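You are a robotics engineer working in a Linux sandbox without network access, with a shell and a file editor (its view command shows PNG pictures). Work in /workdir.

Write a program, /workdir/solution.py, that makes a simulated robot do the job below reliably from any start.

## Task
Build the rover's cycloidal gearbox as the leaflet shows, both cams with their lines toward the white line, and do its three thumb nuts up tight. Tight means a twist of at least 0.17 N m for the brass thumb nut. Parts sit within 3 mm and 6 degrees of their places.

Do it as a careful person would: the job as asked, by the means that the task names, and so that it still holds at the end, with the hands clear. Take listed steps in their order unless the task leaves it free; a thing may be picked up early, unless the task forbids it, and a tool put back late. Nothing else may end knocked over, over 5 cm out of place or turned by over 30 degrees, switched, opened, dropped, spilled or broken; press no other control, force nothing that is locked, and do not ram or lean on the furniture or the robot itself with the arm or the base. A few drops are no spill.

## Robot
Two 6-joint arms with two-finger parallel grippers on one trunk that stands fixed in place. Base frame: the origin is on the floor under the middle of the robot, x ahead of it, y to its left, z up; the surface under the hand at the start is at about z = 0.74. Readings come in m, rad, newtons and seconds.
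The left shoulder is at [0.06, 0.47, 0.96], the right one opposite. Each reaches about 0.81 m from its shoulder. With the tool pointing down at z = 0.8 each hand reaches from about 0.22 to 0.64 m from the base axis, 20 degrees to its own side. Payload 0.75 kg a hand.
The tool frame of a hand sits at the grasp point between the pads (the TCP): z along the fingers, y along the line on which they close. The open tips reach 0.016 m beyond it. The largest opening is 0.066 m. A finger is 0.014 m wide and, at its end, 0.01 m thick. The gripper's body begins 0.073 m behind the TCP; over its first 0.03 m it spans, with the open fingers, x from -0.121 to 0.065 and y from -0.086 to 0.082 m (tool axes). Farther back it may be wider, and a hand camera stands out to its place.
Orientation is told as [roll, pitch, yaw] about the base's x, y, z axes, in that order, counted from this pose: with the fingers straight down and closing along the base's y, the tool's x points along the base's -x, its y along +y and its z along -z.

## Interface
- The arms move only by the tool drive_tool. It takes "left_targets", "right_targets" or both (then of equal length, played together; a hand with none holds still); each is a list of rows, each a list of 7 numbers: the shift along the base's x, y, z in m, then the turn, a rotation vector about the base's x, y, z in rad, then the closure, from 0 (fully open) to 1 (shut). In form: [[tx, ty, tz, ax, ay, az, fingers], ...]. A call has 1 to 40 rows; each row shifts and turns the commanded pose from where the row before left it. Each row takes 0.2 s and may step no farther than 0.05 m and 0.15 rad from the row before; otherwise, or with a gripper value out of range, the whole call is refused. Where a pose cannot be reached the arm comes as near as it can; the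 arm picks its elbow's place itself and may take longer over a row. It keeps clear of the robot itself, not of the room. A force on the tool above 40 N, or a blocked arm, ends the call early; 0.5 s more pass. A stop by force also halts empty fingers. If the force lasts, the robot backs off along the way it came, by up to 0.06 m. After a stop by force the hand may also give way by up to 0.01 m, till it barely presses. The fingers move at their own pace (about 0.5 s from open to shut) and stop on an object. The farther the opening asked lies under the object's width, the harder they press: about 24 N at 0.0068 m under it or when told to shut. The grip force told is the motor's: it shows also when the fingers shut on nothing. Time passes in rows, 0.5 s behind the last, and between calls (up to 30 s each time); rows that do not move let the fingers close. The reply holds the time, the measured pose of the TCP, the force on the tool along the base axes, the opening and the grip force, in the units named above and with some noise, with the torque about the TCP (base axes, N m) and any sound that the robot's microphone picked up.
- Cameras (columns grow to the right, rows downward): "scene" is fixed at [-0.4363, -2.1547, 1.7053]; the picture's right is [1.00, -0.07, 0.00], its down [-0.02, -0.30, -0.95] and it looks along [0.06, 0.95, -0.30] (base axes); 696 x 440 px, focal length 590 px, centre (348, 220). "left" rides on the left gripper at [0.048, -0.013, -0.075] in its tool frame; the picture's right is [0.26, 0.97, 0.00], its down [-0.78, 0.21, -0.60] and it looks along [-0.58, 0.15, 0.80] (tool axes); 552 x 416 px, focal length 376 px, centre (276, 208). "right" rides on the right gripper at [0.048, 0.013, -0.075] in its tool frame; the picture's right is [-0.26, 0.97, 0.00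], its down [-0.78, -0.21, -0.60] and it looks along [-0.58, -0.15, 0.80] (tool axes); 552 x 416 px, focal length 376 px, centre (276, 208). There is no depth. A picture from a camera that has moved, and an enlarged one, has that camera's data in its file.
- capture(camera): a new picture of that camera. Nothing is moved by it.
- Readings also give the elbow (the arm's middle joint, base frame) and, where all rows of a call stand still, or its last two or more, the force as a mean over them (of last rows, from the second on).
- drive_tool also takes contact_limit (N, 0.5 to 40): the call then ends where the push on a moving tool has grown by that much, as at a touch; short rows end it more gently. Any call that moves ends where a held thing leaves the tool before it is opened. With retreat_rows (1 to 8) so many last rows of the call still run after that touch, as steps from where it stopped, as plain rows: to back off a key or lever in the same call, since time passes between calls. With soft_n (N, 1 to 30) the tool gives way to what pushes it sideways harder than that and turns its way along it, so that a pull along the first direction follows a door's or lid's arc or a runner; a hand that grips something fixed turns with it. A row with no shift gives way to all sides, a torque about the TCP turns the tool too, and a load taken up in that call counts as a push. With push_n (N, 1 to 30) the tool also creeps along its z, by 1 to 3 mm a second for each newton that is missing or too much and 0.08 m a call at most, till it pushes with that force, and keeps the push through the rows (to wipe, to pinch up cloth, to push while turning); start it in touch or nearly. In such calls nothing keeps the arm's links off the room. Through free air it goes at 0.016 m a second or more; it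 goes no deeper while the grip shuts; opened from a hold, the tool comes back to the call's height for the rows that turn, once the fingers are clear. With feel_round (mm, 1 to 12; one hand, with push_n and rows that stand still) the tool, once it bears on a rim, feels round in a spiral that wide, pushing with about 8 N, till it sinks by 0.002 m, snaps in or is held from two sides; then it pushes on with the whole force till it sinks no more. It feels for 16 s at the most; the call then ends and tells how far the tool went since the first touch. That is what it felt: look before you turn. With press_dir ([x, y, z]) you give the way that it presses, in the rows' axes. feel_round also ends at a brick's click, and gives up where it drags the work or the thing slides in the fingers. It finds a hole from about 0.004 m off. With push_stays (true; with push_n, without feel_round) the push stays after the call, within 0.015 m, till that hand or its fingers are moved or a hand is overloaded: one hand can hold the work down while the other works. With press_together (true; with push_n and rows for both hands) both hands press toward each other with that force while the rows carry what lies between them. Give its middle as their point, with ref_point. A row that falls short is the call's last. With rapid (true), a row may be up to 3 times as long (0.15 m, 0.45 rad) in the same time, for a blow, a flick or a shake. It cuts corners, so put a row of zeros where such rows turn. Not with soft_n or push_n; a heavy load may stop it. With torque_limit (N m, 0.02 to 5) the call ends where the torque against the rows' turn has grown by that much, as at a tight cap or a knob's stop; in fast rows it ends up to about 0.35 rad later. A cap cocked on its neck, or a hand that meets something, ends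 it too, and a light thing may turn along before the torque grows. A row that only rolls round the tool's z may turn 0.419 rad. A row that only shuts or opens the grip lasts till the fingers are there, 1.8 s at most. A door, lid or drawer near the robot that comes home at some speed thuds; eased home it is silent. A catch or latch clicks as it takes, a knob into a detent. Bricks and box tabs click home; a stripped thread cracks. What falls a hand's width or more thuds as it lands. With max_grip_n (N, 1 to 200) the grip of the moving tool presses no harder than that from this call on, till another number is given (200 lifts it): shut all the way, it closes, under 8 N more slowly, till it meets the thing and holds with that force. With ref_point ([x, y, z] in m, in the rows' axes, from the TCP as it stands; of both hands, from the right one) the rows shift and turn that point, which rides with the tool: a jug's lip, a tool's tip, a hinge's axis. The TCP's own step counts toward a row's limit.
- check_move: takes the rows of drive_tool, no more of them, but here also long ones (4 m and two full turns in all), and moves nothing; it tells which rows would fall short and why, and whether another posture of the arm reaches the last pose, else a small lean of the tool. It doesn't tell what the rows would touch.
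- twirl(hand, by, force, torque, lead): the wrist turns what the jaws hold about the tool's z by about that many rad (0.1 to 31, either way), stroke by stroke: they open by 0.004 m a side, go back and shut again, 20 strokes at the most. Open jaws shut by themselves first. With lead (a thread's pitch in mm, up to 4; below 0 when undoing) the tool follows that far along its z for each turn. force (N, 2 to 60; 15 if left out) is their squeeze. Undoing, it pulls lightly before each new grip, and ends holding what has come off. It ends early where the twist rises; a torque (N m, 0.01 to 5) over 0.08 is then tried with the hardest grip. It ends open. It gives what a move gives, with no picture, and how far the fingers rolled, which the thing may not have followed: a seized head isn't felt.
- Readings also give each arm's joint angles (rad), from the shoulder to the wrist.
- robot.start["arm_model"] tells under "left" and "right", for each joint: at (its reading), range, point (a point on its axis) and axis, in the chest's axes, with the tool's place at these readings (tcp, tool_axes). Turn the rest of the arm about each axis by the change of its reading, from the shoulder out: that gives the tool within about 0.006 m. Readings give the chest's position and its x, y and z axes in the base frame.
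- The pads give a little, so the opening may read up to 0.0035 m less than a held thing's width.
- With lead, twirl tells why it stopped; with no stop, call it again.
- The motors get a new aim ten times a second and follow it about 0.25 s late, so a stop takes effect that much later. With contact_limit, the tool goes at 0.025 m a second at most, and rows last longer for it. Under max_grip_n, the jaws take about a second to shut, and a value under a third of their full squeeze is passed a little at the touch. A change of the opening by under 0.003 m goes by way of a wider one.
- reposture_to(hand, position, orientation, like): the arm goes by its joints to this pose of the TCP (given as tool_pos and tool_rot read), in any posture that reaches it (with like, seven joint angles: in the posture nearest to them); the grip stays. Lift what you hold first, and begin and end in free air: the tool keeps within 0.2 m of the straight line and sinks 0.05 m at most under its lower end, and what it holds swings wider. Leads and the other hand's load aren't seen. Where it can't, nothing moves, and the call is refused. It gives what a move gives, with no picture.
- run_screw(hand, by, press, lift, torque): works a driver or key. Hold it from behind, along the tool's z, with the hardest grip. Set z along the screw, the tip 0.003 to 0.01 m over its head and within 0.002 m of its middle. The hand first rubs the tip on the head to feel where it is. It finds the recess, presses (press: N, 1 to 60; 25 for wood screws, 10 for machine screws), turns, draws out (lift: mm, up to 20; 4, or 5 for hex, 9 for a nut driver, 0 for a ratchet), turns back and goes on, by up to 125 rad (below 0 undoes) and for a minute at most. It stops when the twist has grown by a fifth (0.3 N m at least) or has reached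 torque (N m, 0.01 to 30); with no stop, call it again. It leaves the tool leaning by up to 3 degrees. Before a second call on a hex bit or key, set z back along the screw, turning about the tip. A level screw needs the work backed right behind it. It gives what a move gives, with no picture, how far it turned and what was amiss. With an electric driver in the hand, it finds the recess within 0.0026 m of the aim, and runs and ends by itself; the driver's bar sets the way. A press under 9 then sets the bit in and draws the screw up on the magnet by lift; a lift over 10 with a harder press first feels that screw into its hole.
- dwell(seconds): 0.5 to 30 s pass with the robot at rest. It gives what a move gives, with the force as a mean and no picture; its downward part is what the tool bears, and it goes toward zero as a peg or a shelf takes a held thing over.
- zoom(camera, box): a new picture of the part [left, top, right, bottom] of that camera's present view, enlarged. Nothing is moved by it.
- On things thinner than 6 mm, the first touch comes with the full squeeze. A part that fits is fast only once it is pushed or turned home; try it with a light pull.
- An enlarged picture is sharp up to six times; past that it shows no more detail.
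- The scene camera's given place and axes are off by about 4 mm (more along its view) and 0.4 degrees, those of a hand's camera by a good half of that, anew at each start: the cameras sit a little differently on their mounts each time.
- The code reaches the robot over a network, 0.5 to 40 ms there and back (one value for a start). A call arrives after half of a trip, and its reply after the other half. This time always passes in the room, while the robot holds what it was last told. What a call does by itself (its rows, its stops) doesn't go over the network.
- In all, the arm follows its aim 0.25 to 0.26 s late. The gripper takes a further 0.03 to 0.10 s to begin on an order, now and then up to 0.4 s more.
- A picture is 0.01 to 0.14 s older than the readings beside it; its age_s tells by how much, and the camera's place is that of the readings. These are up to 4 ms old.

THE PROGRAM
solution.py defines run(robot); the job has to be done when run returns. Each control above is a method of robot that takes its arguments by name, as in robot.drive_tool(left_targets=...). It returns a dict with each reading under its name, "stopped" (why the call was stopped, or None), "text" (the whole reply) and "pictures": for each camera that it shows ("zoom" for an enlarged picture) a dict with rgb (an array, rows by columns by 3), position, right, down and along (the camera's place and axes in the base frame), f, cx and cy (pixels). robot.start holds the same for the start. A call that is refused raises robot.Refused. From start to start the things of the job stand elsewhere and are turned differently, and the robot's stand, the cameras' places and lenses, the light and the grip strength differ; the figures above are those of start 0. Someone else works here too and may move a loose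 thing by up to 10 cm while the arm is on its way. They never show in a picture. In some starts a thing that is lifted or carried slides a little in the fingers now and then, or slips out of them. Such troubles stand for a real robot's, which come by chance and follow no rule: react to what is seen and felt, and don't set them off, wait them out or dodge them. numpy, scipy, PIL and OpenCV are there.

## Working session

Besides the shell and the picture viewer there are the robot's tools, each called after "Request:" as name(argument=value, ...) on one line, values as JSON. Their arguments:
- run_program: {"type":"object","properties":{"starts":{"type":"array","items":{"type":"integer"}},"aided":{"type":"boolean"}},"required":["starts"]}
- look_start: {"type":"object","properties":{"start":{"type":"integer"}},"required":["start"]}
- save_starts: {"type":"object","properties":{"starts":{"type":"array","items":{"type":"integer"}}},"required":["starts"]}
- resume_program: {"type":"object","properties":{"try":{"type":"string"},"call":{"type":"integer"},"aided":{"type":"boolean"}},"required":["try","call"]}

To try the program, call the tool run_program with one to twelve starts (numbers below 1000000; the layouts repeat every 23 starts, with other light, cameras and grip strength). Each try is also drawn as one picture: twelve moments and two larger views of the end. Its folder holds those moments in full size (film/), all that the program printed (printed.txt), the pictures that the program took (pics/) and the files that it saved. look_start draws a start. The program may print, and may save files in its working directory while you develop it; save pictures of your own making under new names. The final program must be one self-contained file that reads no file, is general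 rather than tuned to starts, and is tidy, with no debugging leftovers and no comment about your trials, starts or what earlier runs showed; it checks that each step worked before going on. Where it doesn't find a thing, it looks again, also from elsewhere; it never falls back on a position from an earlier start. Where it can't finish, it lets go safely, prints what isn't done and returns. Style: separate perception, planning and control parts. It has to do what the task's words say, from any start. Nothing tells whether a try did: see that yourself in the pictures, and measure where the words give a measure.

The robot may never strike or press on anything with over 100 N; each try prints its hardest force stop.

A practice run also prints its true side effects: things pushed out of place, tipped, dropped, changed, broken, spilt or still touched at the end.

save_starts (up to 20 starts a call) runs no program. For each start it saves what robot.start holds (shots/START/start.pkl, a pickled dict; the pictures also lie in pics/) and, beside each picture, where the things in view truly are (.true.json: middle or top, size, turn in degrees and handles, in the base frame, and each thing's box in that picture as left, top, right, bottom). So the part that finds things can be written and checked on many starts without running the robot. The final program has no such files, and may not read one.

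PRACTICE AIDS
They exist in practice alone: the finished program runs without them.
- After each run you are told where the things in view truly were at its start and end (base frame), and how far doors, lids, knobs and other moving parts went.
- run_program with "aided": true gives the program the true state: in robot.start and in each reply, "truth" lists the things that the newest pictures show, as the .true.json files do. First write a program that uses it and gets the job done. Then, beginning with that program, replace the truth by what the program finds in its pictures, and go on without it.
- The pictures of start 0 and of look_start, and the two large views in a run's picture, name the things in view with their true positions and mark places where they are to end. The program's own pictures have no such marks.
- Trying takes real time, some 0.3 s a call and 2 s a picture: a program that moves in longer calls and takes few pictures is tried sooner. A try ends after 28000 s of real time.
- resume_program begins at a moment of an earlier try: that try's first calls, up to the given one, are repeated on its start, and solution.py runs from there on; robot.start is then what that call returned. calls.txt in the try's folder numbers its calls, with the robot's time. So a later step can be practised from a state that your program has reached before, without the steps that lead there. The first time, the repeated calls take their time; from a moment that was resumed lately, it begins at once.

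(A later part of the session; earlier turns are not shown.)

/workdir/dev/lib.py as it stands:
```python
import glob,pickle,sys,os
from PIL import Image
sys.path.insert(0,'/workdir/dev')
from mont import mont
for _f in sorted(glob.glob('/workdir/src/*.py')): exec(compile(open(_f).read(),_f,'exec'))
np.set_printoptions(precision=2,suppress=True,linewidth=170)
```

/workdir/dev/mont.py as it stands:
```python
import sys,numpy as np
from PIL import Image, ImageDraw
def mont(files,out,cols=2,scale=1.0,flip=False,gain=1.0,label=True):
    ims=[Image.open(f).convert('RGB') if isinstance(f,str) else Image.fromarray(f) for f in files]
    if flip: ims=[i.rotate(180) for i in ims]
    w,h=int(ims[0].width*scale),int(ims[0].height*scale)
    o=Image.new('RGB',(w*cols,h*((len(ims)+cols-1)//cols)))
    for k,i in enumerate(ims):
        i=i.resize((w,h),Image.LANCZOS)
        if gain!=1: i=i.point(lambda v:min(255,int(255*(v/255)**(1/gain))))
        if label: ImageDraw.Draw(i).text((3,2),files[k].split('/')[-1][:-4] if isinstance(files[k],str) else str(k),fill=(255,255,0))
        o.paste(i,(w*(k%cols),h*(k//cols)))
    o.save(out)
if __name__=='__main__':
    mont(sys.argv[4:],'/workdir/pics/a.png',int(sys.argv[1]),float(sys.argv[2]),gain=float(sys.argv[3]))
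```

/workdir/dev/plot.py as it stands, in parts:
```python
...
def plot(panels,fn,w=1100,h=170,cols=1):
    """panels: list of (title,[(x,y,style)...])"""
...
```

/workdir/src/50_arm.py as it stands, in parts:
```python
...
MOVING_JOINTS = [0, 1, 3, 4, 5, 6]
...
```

Request:
run_program(starts=[0,1,4])

```text
start 0: the program ran to its end; ended at 137 s after 171 calls; force stops 0; side effects: none; picture: runs/009_start0/film.png
truly, at the start (base frame, m): ball bearing middle [0.329, -0.073, 0.744], turned 72.0 degrees; orange lobed disc middle [0.398, 0.292, 0.744], turned 38.0 degrees; red cam middle [0.395, -0.195, 0.744], turned -34.0 degrees; ball bearing middle [0.514, -0.304, 0.744], turned -61.0 degrees; blue lobed disc middle [0.49, -0.219, 0.744], turned 167.0 degrees; white roller middle [0.478, 0.301, 0.751], turned 126.0 degrees; white roller middle [0.567, 0.367, 0.751], turned 75.0 degrees; white roller middle [0.519, 0.246, 0.751], turned -129.0 degrees; white roller middle [0.321, 0.126, 0.751], turned 136.0 degrees; white roller middle [0.548, 0.123, 0.751], turned -97.0 degrees; white roller middle [0.648, 0.239, 0.751], turned 3.0 degrees; white roller middle [0.373, 0.077, 0.751], turned -170.0 degrees; output hub middle [0.431, 0.158, 0.763], turned -77.0 degrees; green gearbox cover middle [0.402, -0.416, 0.744], turned 160.0 degrees; brass thumb nut middle [0.607, 0.016, 0.748], turned -168.0 degrees; brass thumb nut middle [0.362, 0.18, 0.748], turned 2.0 degrees
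truly, at the end (base frame, m): orange lobed disc middle [0.398, 0.292, 0.744], turned 38.0 degrees; ball bearing middle [0.514, -0.304, 0.744], turned -61.0 degrees; blue lobed disc middle [0.49, -0.219, 0.744], turned 167.0 degrees; white roller middle [0.478, 0.301, 0.751], turned 126.0 degrees; white roller middle [0.567, 0.367, 0.751], turned 75.0 degrees; white roller middle [0.519, 0.246, 0.751], turned -129.0 degrees; white roller middle [0.548, 0.123, 0.751], turned -97.0 degrees; white roller middle [0.648, 0.239, 0.751], turned 3.0 degrees; output hub middle [0.431, 0.158, 0.763], turned -77.0 degrees; green gearbox cover middle [0.402, -0.416, 0.744], turned 160.0 degrees; brass thumb nut middle [0.607, 0.016, 0.748], turned -168.0 degrees; brass thumb nut middle [0.362, 0.18, 0.748], turned 2.0 degrees; brass thumb nut middle [0.325, -0.122, 0.748], turned -126.0 degrees; gearbox leaflet middle [0.768, -0.059, 0.873], turned -81.0 degrees
0

start 1: the program ran to its end; ended at 178 s after 131 calls; force stops 0; side effects: none; picture: runs/009_start1/film.png
truly, at the start (base frame, m): gold cam middle [0.549, -0.134, 0.744], turned 163.0 degrees; ball bearing middle [0.322, 0.073, 0.744], turned -142.0 degrees; orange lobed disc middle [0.321, 0.289, 0.744], turned -61.0 degrees; red cam middle [0.401, 0.188, 0.744], turned 38.0 degrees; ball bearing middle [0.368, -0.289, 0.744], turned 153.0 degrees; blue lobed disc middle [0.489, -0.212, 0.744], turned 93.0 degrees; white roller middle [0.451, 0.128, 0.751], turned -108.0 degrees; white roller middle [0.56, 0.127, 0.751], turned 87.0 degrees; white roller middle [0.644, 0.238, 0.751], turned -99.0 degrees; white roller middle [0.475, 0.312, 0.751], turned 172.0 degrees; white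 roller middle [0.373, 0.015, 0.751], turned -149.0 degrees; white roller middle [0.525, 0.119, 0.751], turned 98.0 degrees; white roller middle [0.44, 0.212, 0.751], turned -47.0 degrees; output hub middle [0.516, 0.239, 0.763], turned -120.0 degrees; green gearbox cover middle [0.55, -0.373, 0.744], turned -162.0 degrees; brass thumb nut middle [0.367, -0.048, 0.748], turned -79.0 degrees
truly, at the end (base frame, m): gold cam middle [0.549, -0.134, 0.744], turned 163.0 degrees; ball bearing middle [0.322, 0.073, 0.744], turned -142.0 degrees; orange lobed disc middle [0.321, 0.289, 0.744], turned -61.0 degrees; red cam middle [0.401, 0.188, 0.744], turned 38.0 degrees; white roller middle [0.451, 0.128, 0.751], turned -108.0 degrees; white roller middle [0.56, 0.127, 0.751], turned 87.0 degrees; white roller middle [0.644, 0.238, 0.751], turned -99.0 degrees; white roller middle [0.475, 0.312, 0.751], turned 172.0 degrees; white roller middle [0.373, 0.015, 0.751], turned -149.0 degrees; white roller middle [0.525, 0.119, 0.751], turned 98.0 degrees; white roller middle [0.44, 0.212, 0.751], turned -47.0 degrees; output hub middle [0.516, 0.239, 0.763], turned -120.0 degrees; green gearbox cover middle [0.55, -0.373, 0.744], turned -162.0 degrees; brass thumb nut middle [0.367, -0.048, 0.748], turned -79.0 degrees; brass thumb nut middle [0.422, 0.283, 0.748], turned -63.0 degrees; brass thumb nut middle [0.613, 0.042, 0.748], turned -166.0 degrees
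1

start 4: the program crashed; ended at 15 s after 5 calls; force stops 0; side effects: none; picture: runs/009_start4/film.png
truly, at the start (base frame, m): gold cam middle [0.514, -0.139, 0.744], turned 120.0 degrees; ball bearing middle [0.517, 0.305, 0.744], turned 77.0 degrees; orange lobed disc middle [0.608, 0.346, 0.744], turned -136.0 degrees; red cam middle [0.576, -0.065, 0.744], turned 103.0 degrees; ball bearing middle [0.326, -0.233, 0.744], turned -58.0 degrees; blue lobed disc middle [0.59, -0.155, 0.744], turned -34.0 degrees; white roller middle [0.386, 0.344, 0.751], turned 66.0 degrees; white roller middle [0.367, 0.144, 0.751], turned 104.0 degrees; white roller middle [0.405, 0.146, 0.751], turned -99.0 degrees; white roller middle [0.392, 0.187, 0.751], turned -65.0 degrees; white roller middle [0.65, 0.107, 0.751], turned -21.0 degrees; white roller middle [0.502, 0.175, 0.751], turned 115.0 degrees; white roller middle [0.312, 0.378, 0.751], turned -18.0 degrees; output hub middle [0.412, 0.452, 0.763], turned 39.0 degrees; green gearbox cover middle [0.488, -0.375, 0.744], turned -36.0 degrees; brass thumb nut middle [0.306, 0.028, 0.748], turned 31.0 degrees
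truly, at the end (base frame, m): ball bearing middle [0.517, 0.305, 0.744], turned 77.0 degrees; orange lobed disc middle [0.608, 0.346, 0.744], turned -136.0 degrees; red cam middle [0.576, -0.065, 0.744], turned 103.0 degrees; ball bearing middle [0.326, -0.233, 0.744], turned -58.0 degrees; blue lobed disc middle [0.59, -0.155, 0.744], turned -34.0 degrees; white roller middle [0.386, 0.344, 0.751], turned 66.0 degrees; white roller middle [0.367, 0.144, 0.751], turned 104.0 degrees; white roller middle [0.405, 0.146, 0.751], turned -99.0 degrees; white roller middle [0.392, 0.187, 0.751], turned -65.0 degrees; white roller middle [0.65, 0.107, 0.751], turned -21.0 degrees; white roller middle [0.502, 0.175, 0.751], turned 115.0 degrees; white roller middle [0.312, 0.378, 0.751], turned -18.0 degrees; output hub middle [0.412, 0.452, 0.763], turned 39.0 degrees; green gearbox cover middle [0.488, -0.375, 0.744], turned -36.0 degrees; brass thumb nut middle [0.306, 0.028, 0.748], turned 31.0 degrees; brass thumb nut middle [0.626, 0.246, 0.748], turned 41.0 degrees
2
Traceback (most recent call last):
  File "solution.py", line 671, in run
    a.play([q0+rng.uniform(-2,2,6)*b]);a.play([q0+b*v for v in pat]);rec(len(pat))
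                                       ~~~~~~^^^^^^^^^^^^^^^^^^^^^^^
  File "solution.py", line 609, in play
    self.read(self.robot.drive_tool(**{f"{self.side}_targets": rows}, **options))
              ~~~~~~~~~~~~~~~~~~~~~^^^^^^^^^^^^^^^^^^^^^^^^^^^^^^^^^^^^^^^^^^^^^
Refused: row 2 steps farther than a row can; nothing moved
```

```bash
cd /workdir/dev; cat > an8.py <<'EOF'
from lib import *
from plot import plot
np.set_printoptions(precision=1)
out,q0=pickle.load(open('/workdir/runs/009_start0/log.pkl','rb'));P=[]
for j in(4,3,0,2,1):
    D=[o for o in out if o[0]==j];c=np.array([o[1][j]-q0[j] for o in D])*1e3
    P.append(('joint %d: ik, encoder vs cmd'%j,[(c,np.array([o[2][j]-q0[j] for o in D])*1e3),(c,np.array([np.array(o[3]['right_joint angles'])[MOVING_JOINTS][j]-q0[j] for o in D])*1e3)]))
plot(P,'/workdir/pics/a.png',cols=3,h=330)
out,q0=pickle.load(open('/workdir/runs/009_start1/log.pkl','rb'))
for j in(1,2,4,0):
    for n in(1,2,4,8): print(j,n,np.array([o[2][j]-o[1][j] for o in out if o[0]==(j,n)])*1e3)
out,q0=pickle.load(open('/workdir/runs/009_start4/log.pkl','rb'))
for n in(7,13,9,'d'):
    Q=np.array([o[2]-q0 for o in out if o[0]==n])*1e3;X=np.array([o[3]['right_tool_pos'] for o in out if o[0]==n])*1e3;print(n,Q.mean(0),Q.std(0),X.std(0))
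print(X.T)
EOF
python3 an8.py
```

```text
1 1 [ 6.7 36.5 42.3 13.9 -0.5 27.5 40.3 10.9]
1 2 [ 4.6 35.4 33.9  5.2  3.6 33.7 42.  13.6]
1 4 [ 3.5 33.4 46.2 12.3  8.2 40.  39.4 10.6]
1 8 [ 6.6 37.5 35.2 11.6  6.1 34.8 38.5  9. ]
2 1 [11.1 10.1 10.7 -1.9 -1.4  6.5 17.4  5.9]
2 2 [ 6.8 27.1 22.7 15.4 13.9 13.7 19.3  9. ]
2 4 [ 5.3 27.7 15.  12.3  6.  15.   5.8  2.9]
2 8 [ 4.2 15.5  7.3  3.3 10.4 23.6  7.   5.1]
4 1 [-4.2  3.8 -2.9 -7.8 -4.  -2.8  5.9  4.5]
4 2 [  6.4   4.6   8.8  -2.4   6.   -0.5   9.3 -10.1]
4 4 [-4.9 -4.1  5.8 -1.  -1.7  3.3  7.2  1.3]
4 8 [ 3.1  6.4 10.  -9.6 -8.8  7.2  8.2 -4.8]
0 1 [-5.4  4.8  4.  -5.9 -4.6  6.4  0.2 -4.1]
0 2 [-5.9  4.1  1.9 -5.7 -4.4  2.9  2.4 -5.1]
0 4 [-7.1  3.8  3.3 -6.  -6.5  5.2  4.  -5.3]
0 8 [-4.5  6.6  2.1 -6.4 -5.6  2.9  7.2 -4.7]Traceback (most recent call last):
  File "/workdir/dev/an8.py", line 12, in <module>
    out,q0=pickle.load(open('/workdir/runs/009_start4/log.pkl','rb'))
                       ~~~~^^^^^^^^^^^^^^^^^^^^^^^^^^^^^^^^^^^^^^^^^
FileNotFoundError: [Errno 2] No such file or directory: '/workdir/runs/009_start4/log.pkl'
```

View /workdir/pics/a.png

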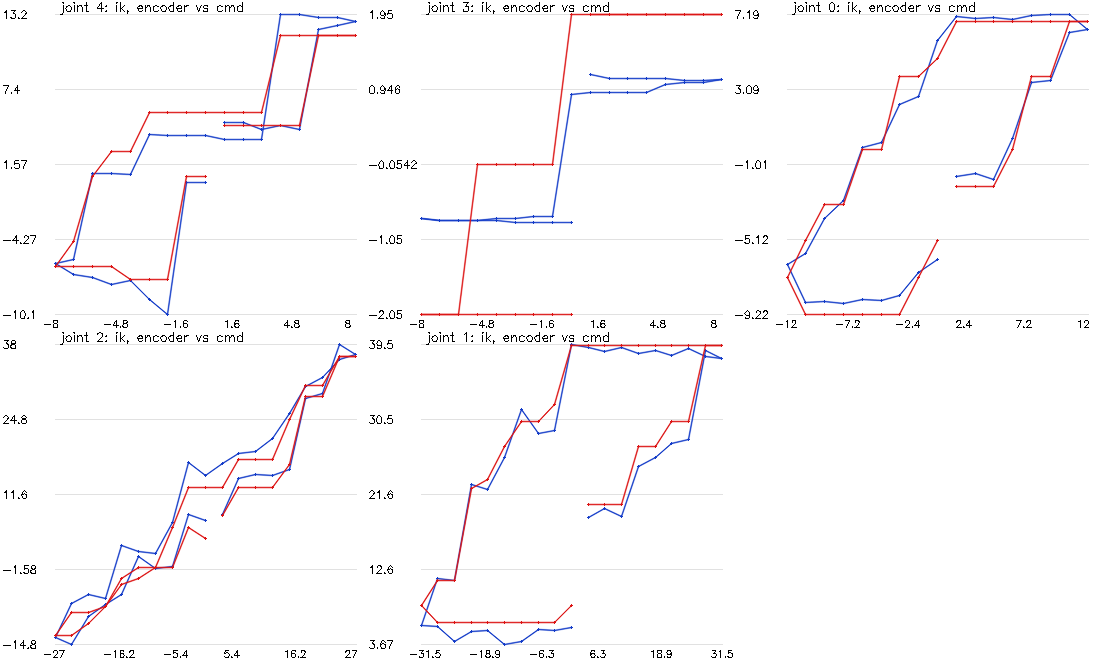

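```bash
cd /workdir && ls . src dev runs && cat src/00_head.py src/10_geometry.py src/20_shape.py src/22_parts.py
```

```text
.:
dev
pics
runs
shots
solution.py
src
start0

dev:
an1.py
an2.py
an3.py
an4.py
an5.py
an6.py
an7.py
an8.py
base.py
base2.py
build.py
dims.py
dims2.py
kin0.py
layouts.py
lib.py
mont.py
plot.py
x1.py
x2.py

runs:
002_start1
003_start0
004_start0
005_start0
006_start0
006_start1
006_start4
007_start4
008_start0
008_start1
008_start4
009_start0
009_start1
009_start4

src:
00_head.py
10_geometry.py
20_shape.py
22_parts.py
30_fit.py
50_arm.py
"""Builds the cycloidal gearbox with two soft-jointed arms and their hand cameras.

Lengths are in mm and angles in rad, except at the robot's interface. A pose is a 4 x 4 matrix.
The file has five parts: geometry, shapes, perception, planning and control.
"""
import itertools
from dataclasses import dataclass, field

import cv2
import numpy as np
from scipy import ndimage
from scipy.optimize import least_squares

TABLE_Z = 740.0
UP = np.array([0.0, 0.0, 1.0])
TURN = 2 * np.pi
DEG = np.pi / 180


class Trouble(Exception):
    """A step did not work out; its text says what was seen or felt."""


# ======================================================================================
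# Geometry
# ======================================================================================

def rot(vector):
    return cv2.Rodrigues(np.asarray(vector, float))[0]


def rotvec(matrix):
    return cv2.Rodrigues(np.ascontiguousarray(matrix[:3, :3]))[0].ravel()


def pose_of(position=(0, 0, 0), matrix=None, yaw=0.0):
    pose = np.eye(4)
    pose[:3, :3] = rot(UP * yaw) if matrix is None else matrix
    pose[:3, 3] = position
    return pose


def inverse(pose):
    return pose_of(-pose[:3, :3].T @ pose[:3, 3], pose[:3, :3].T)


def apply(pose, points):
    return np.asarray(points, float) @ pose[:3, :3].T + pose[:3, 3]


def nudged(pose, step):
    """The pose shifted by step[:3] and turned about its own origin by step[3:], in the outer axes."""
    return pose_of(pose[:3, 3] + step[:3], rot(step[3:]) @ pose[:3, :3])


def shifted(pose, shift):
    return pose_of(pose[:3, 3] + shift, pose[:3, :3])


def difference(pose, start):
    """The step that nudges start into pose."""
    return np.r_[pose[:3, 3] - start[:3, 3], rotvec(pose[:3, :3] @ start[:3, :3].T)]


def yaw_of(pose):
    return np.arctan2(pose[1, 0] - pose[0, 1], pose[0, 0] + pose[1, 1])


def lean_of(pose):
    return np.arccos(np.clip(pose[2, 2], -1, 1))


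def wrap(angle, period=TURN):
    return (angle + period / 2) % period - period / 2


def polar(radius, angle):
    return np.stack([radius * np.cos(angle), radius * np.sin(angle)], -1)


def length(vector):
    return np.linalg.norm(vector, axis=-1)


# ======================================================================================
# Shapes: what the parts look like and the room that they take
# ======================================================================================

class Shape:
    """A part's edges, and its body as a lower and an upper height over a grid. z is its axis."""

    def __init__(self, radius, cell=0.2):
        self.radius, self.cell = radius, cell
        ticks = np.arange(-radius - 1, radius + 1 + cell / 2, cell, dtype=np.float32)
        self.corner = ticks[0]
        self.x, self.y = np.meshgrid(ticks, ticks, indexing="ij")
        self.r = np.hypot(self.x, self.y)
        self.low, self.high = np.full_like(self.r, np.inf), np.full_like(self.r, -np.inf)
        self.points, self.tangents, self.weights = np.zeros((0, 3)), np.zeros((0, 3)), np.zeros(0)
        self.barrels = []
        self.bottom, self.top = np.inf, -np.inf

    def solid(self, mask, low, high):
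        self.low = np.where(mask, np.minimum(self.low, low), self.low)
        self.high = np.where(mask, np.maximum(self.high, high), self.high)
        self.bottom, self.top = float(self.low.min()), float(self.high.max())

    def within(self, outline):
        mask = np.zeros(self.r.shape, np.uint8)
        cv2.fillPoly(mask, [np.round((outline[:, ::-1] - self.corner) / self.cell * 16).astype(np.int32)], 1, shift=4)
        return ndimage.binary_erosion(mask)

    def line(self, start, end, weight=1.0, step=0.7):
        start, end = np.array(start, float), np.array(end, float)
        count = max(2, int(length(end - start) / step))
        share = (np.arange(count) + 0.5) / count
        self._edge(start + share[:, None] * (end - start), np.tile(end - start, (count, 1)), weight)

    def polygon(self, corners, z, weight=1.0, step=0.7):
        for a, b in zip(corners, np.roll(corners, -1, 0)):
            self.line((*a, z), (*b, z), weight, step)

    def curve(self, outline, z, weight=1.0, keep=slice(None)):
        points = np.c_[outline, np.full(len(outline), z)]
        self._edge(points[keep], (np.roll(points, -1, 0) - np.roll(points, 1, 0))[keep], weight)

    def circle(self, radius, z, at=(0, 0), weight=1.0, step=0.8):
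        self.curve(ring(radius, at, step), z, weight)

    def barrel(self, radius, low, high, at=(0, 0), weight=1.0):
        """An upright cylinder, whose two side outlines depend on where it is seen from."""
        self.barrels.append((np.array(at, float), radius, np.arange(low + 0.5, high, 0.8), weight))

    def _edge(self, points, tangents, weight):
        self.points = np.vstack([self.points, points])
        self.tangents = np.vstack([self.tangents, tangents / length(tangents)[:, None]])
        self.weights = np.r_[self.weights, np.full(len(points), weight)]

    def edges_from(self, eye):
        """Points, tangents and weights of all edges, for an eye in the part's frame."""
        points, tangents, weights = [self.points], [self.tangents], [self.weights]
        for at, radius, heights, weight in self.barrels:
            way = eye[:2] - at
            if length(way) > 1.5 * radius:
                for side in (-1, 1):
                    xy = at + polar(radius, np.arctan2(way[1], way[0]) + side * np.arccos(radius / length(way)))
                    points.append(np.c_[np.tile(xy, (len(heights), 1)), heights])
                    tangents.append(np.tile(UP, (len(heights), 1)))
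                    weights.append(np.full(len(heights), weight))
        return np.vstack(points), np.vstack(tangents), np.concatenate(weights)

    def contains(self, points):
        i, j = (np.clip(((points[..., k] - self.corner) / self.cell + 0.5).astype(int), 0, len(self.r) - 1) for k in (0, 1))
        return (points[..., 2] > self.low[i, j] + 0.05) & (points[..., 2] < self.high[i, j] - 0.05)

    def hides(self, points, eye):
        """Which of the points the body hides from the eye; all are in the part's frame."""
        rays = eye - points
        rays /= length(rays)[:, None]
        to_middle = UP * (self.bottom + self.top) / 2 - points
        along = (to_middle * rays).sum(1)
        half = np.sqrt(np.maximum(self.radius ** 2 + (self.top - self.bottom) ** 2 / 4 - length(to_middle) ** 2 + along ** 2, 0))
        rise = np.where(abs(rays[:, 2]) < 1e-6, 1e-6, rays[:, 2])
        planes = np.sort((np.array([[self.bottom], [self.top]]) - points[:, 2]) / rise, 0)
        near = np.maximum(np.maximum(along - half, planes[0]), 0.6)
        far = np.minimum(along + half, planes[1])
        hidden, test = np.zeros(len(points), bool), far > near
        if test.any():
            steps = near[test, None] + (far - near)[test, None] * np.linspace(0, 1, 48) ** 1.5
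            hidden[test] = self.contains(points[test, None] + steps[..., None] * rays[test, None]).any(1)
        return hidden


def ring(radius, at=(0, 0), step=0.8):
    return at + polar(radius, np.linspace(0, TURN, max(12, int(TURN * radius / step)), endpoint=False))


PLATE_HEIGHT = 60.0
ECCENTRIC = 2.5
LAYER = 8.0
PINS = polar(38.0, np.arange(7) * TURN / 7)
STUDS = polar(60.0, 30 * DEG + np.arange(3) * TURN / 3)
DRIVE_HOLES = polar(20.0, np.arange(6) * TURN / 6)
SHOULDER_Z, STUD_TOP = 22.4, 43.9


def d_outline(radius, flat, x=0.0):
    outline = ring(radius, step=0.5)
    return np.c_[np.minimum(outline[:, 0], flat) + x, outline[:, 1]]


def bar(x0, x1, half):
    return np.array([[x0, -half], [x1, -half], [x1, half], [x0, half]])


def housing_shape():
    """The plate with its shaft, pins and studs. The origin is the shaft's foot; x runs along the white line."""
    shape = Shape(70, 0.25)
    shape.solid(shape.r < 68.6, -7.4, 0)
    shape.circle(68.95, -0.6)
    shape.circle(68.95, -7.4, weight=0.6)
    shape.polygon(bar(5.9, 28.0, 1.05), 0.1, weight=2)
    for at in PINS:
        shape.solid(np.hypot(shape.x - at[0], shape.y - at[1]) < 2.8, 0, 20.6)
        shape.barrel(3, 0, 19.8, at)
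        shape.circle(3, 0, at, 0.7)
        shape.circle(3, 19.9, at)
    for at in STUDS:
        distance = np.hypot(shape.x - at[0], shape.y - at[1])
        shape.solid(distance < 5.8, 0, SHOULDER_Z - 0.4)
        shape.solid(distance < 2.75, 0, STUD_TOP - 0.4)
        shape.barrel(6, 0, SHOULDER_Z - 0.5, at)
        shape.circle(6, 0, at, 0.7)
        shape.circle(6, SHOULDER_Z - 0.5, at)
        shape.barrel(2.92, SHOULDER_Z, STUD_TOP - 1, at)
        shape.circle(2.05, STUD_TOP, at, 0.6)
    shaft = d_outline(4, 2.55)
    shape.solid(shape.within(shaft), 0, 15.2)
    shape.curve(shaft, 0, 0.7)
    shape.curve(shaft, 15.15)
    shape.barrel(4, 0, 15, weight=0.5)
    return shape


def cam_shape(hole_x, line_from):
    shape, hole = Shape(8.7, 0.1), d_outline(4.3, 2.82, hole_x)
    shape.solid((shape.r < 8.5) & ~ndimage.binary_dilation(shape.within(hole), iterations=3), 0, LAYER)
    shape.circle(8.6, LAYER, step=0.5)
    shape.circle(8.6, 0, step=0.5)
    shape.barrel(8.6, 0, LAYER)
    shape.curve(hole, LAYER)
    shape.polygon(bar(line_from, 8.15, 0.8), LAYER + 0.1, step=0.5)
    return shape


def bearing_shape():
    shape = Shape(12.7, 0.1)
    shape.solid((shape.r < 12.45) & (shape.r > 9.0), 0.8, LAYER - 0.85)
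    shape.solid((shape.r < 11.7) & (shape.r > 9.8), 0, LAYER)
    for radius, z, weight in ((12.55, 7.15, 0.6), (12.55, 0.7, 0.6), (10.0, 8, 1), (11.45, 8, 1), (8.87, 7.2, 0.6), (8.87, 0.8, 0.6)):
        shape.circle(radius, z, weight=weight, step=0.6)
    shape.barrel(12.55, 0.8, 7.2)
    return shape


def disc_shape(valley):
    """A six-lobed cycloid with a valley at this angle; the drive holes begin on x."""
    t = np.linspace(0, TURN, 264, endpoint=False)
    path, normal = 38 * np.exp(1j * t) - ECCENTRIC * np.exp(7j * t), 38 * np.exp(1j * t) - 7 * ECCENTRIC * np.exp(7j * t)
    rim = (path - 8.4 * normal / abs(normal)) * np.exp(1j * valley)
    shape, outline = Shape(32.2, 0.15), np.c_[rim.real, rim.imag]
    body = shape.within(outline) & (shape.r > 13.0)
    for z in (0, LAYER):
        shape.curve(outline, z)
        shape.circle(12.85, z)
        for at in DRIVE_HOLES:
            shape.circle(5.4, z, at, 1 if z else 0.5)
            body &= np.hypot(shape.x - at[0], shape.y - at[1]) > 5.55
    shape.solid(body, 0, LAYER)
    return shape


def roller_shape():
    shape = Shape(8.1, 0.1)
    shape.solid((shape.r < 7.9) & (shape.r > 3.4), 1.4, 20.5)
    shape.solid((shape.r < 6.4) & (shape.r > 4.4), 0, 22)
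    for radius, z, weight in ((8, 20.5, 1), (8, 1.4, 1), (6.5, 22, 0.6), (4.3, 22, 0.6), (3.3, 21, 1.3)):
        shape.circle(radius, z, weight=weight, step=0.5)
    shape.barrel(8, 1.5, 20.5)
    return shape


def hub_shape():
    shape, hexagon = Shape(25.7, 0.15), polar(10.9, np.arange(6) * TURN / 6)
    shape.solid(shape.r < 25.35, 14.9, 18.7)
    shape.solid(shape.r < 12.7, 14.9, 28.7)
    shape.solid(shape.within(hexagon), 14.9, 45.6)
    for radius, z, weight in ((25.5, 14.9, 1), (25.5, 18.75, 1), (24.85, 19.4, 0.5), (12.85, 19.4, 0.6), (12.85, 28.7, 0.7)):
        shape.circle(radius, z, weight=weight)
    shape.barrel(12.85, 19.4, 28.7)
    shape.polygon(hexagon * 0.955, 46, 2)
    for corner in hexagon:
        shape.line((*corner, 31), (*corner, 45))
    for at in DRIVE_HOLES:
        shape.solid(np.hypot(shape.x - at[0], shape.y - at[1]) < 2.35, 0.3, 15)
        shape.barrel(2.5, 1.5, 15, at, 1.5)
    return shape


def cover_shape():
    """Two rings and three arms; the first arm lies along x."""
    shape = Shape(69.2, 0.25)
    body = (shape.r < 46.9) & (shape.r > 34.3) | (shape.r < 23.4)
    for angle in np.arange(3) * TURN / 3:
        turn = rot(UP * angle)[:2, :2]
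        u, v = (turn[0, k] * shape.x + turn[1, k] * shape.y for k in (0, 1))
        body = (body | (np.hypot(u - np.clip(u, 0, 60), v) < 8.8)) & (np.hypot(u - 60, v) > 3.7)
        for z in (0, LAYER):
            shape.circle(3.5, z, turn @ [60, 0], 1.5 if z else 0.5)
            shape.curve((polar(9, np.linspace(-1.5, 1.5, 34)) + [60, 0]) @ turn.T, z, keep=slice(1, -1))
            for side, (start, end) in itertools.product((-9, 9), ((23, 32), (47.5, 59))):
                shape.line((*turn @ [start, side], z), (*turn @ [end, side], z))
            for radius, gap in ((47.15, 0.21), (34.05, 0.29), (23.6, 0.42)):
                shape.curve(polar(radius, angle + np.linspace(gap, TURN / 3 - gap, int(radius * 2))), z, keep=slice(1, -1))
    shape.circle(14.6, 0)
    shape.circle(14.6, LAYER)
    shape.solid(body & (shape.r > 14.85), 0, LAYER)
    return shape


def nut_shape():
    shape = Shape(12.5, 0.1)
    shape.solid((shape.r < 11.8) & (shape.r > 3.45), 5.5, 15)
    shape.solid((shape.r < 11.2) & (shape.r > 3.45), 5.5, 16)
    shape.solid((shape.r < 6.5) & (shape.r > 3.45), 0, 16)
    shape.circle(11.3, 16, step=0.5)
    shape.circle(3.3, 16, weight=1.5, step=0.4)
    shape.circle(12.1, 5.5, weight=0.4)
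    shape.barrel(12.2, 6.5, 15, weight=0.5)
    return shape


def finger_corners(opening, side, depth=62.0):
    """The corners of one finger in the tool frame, from its tip back by depth."""
    return np.array([[i * (FINGER_HALF + 0.3 * d), side * (opening / 2 + j * (1.5 + 0.45 * d)), TIP - d]
                     for d in (0, depth) for i in (-1, 1) for j in (0, 1)])


TIP, FINGER_HALF = 16.0, 5.0
```

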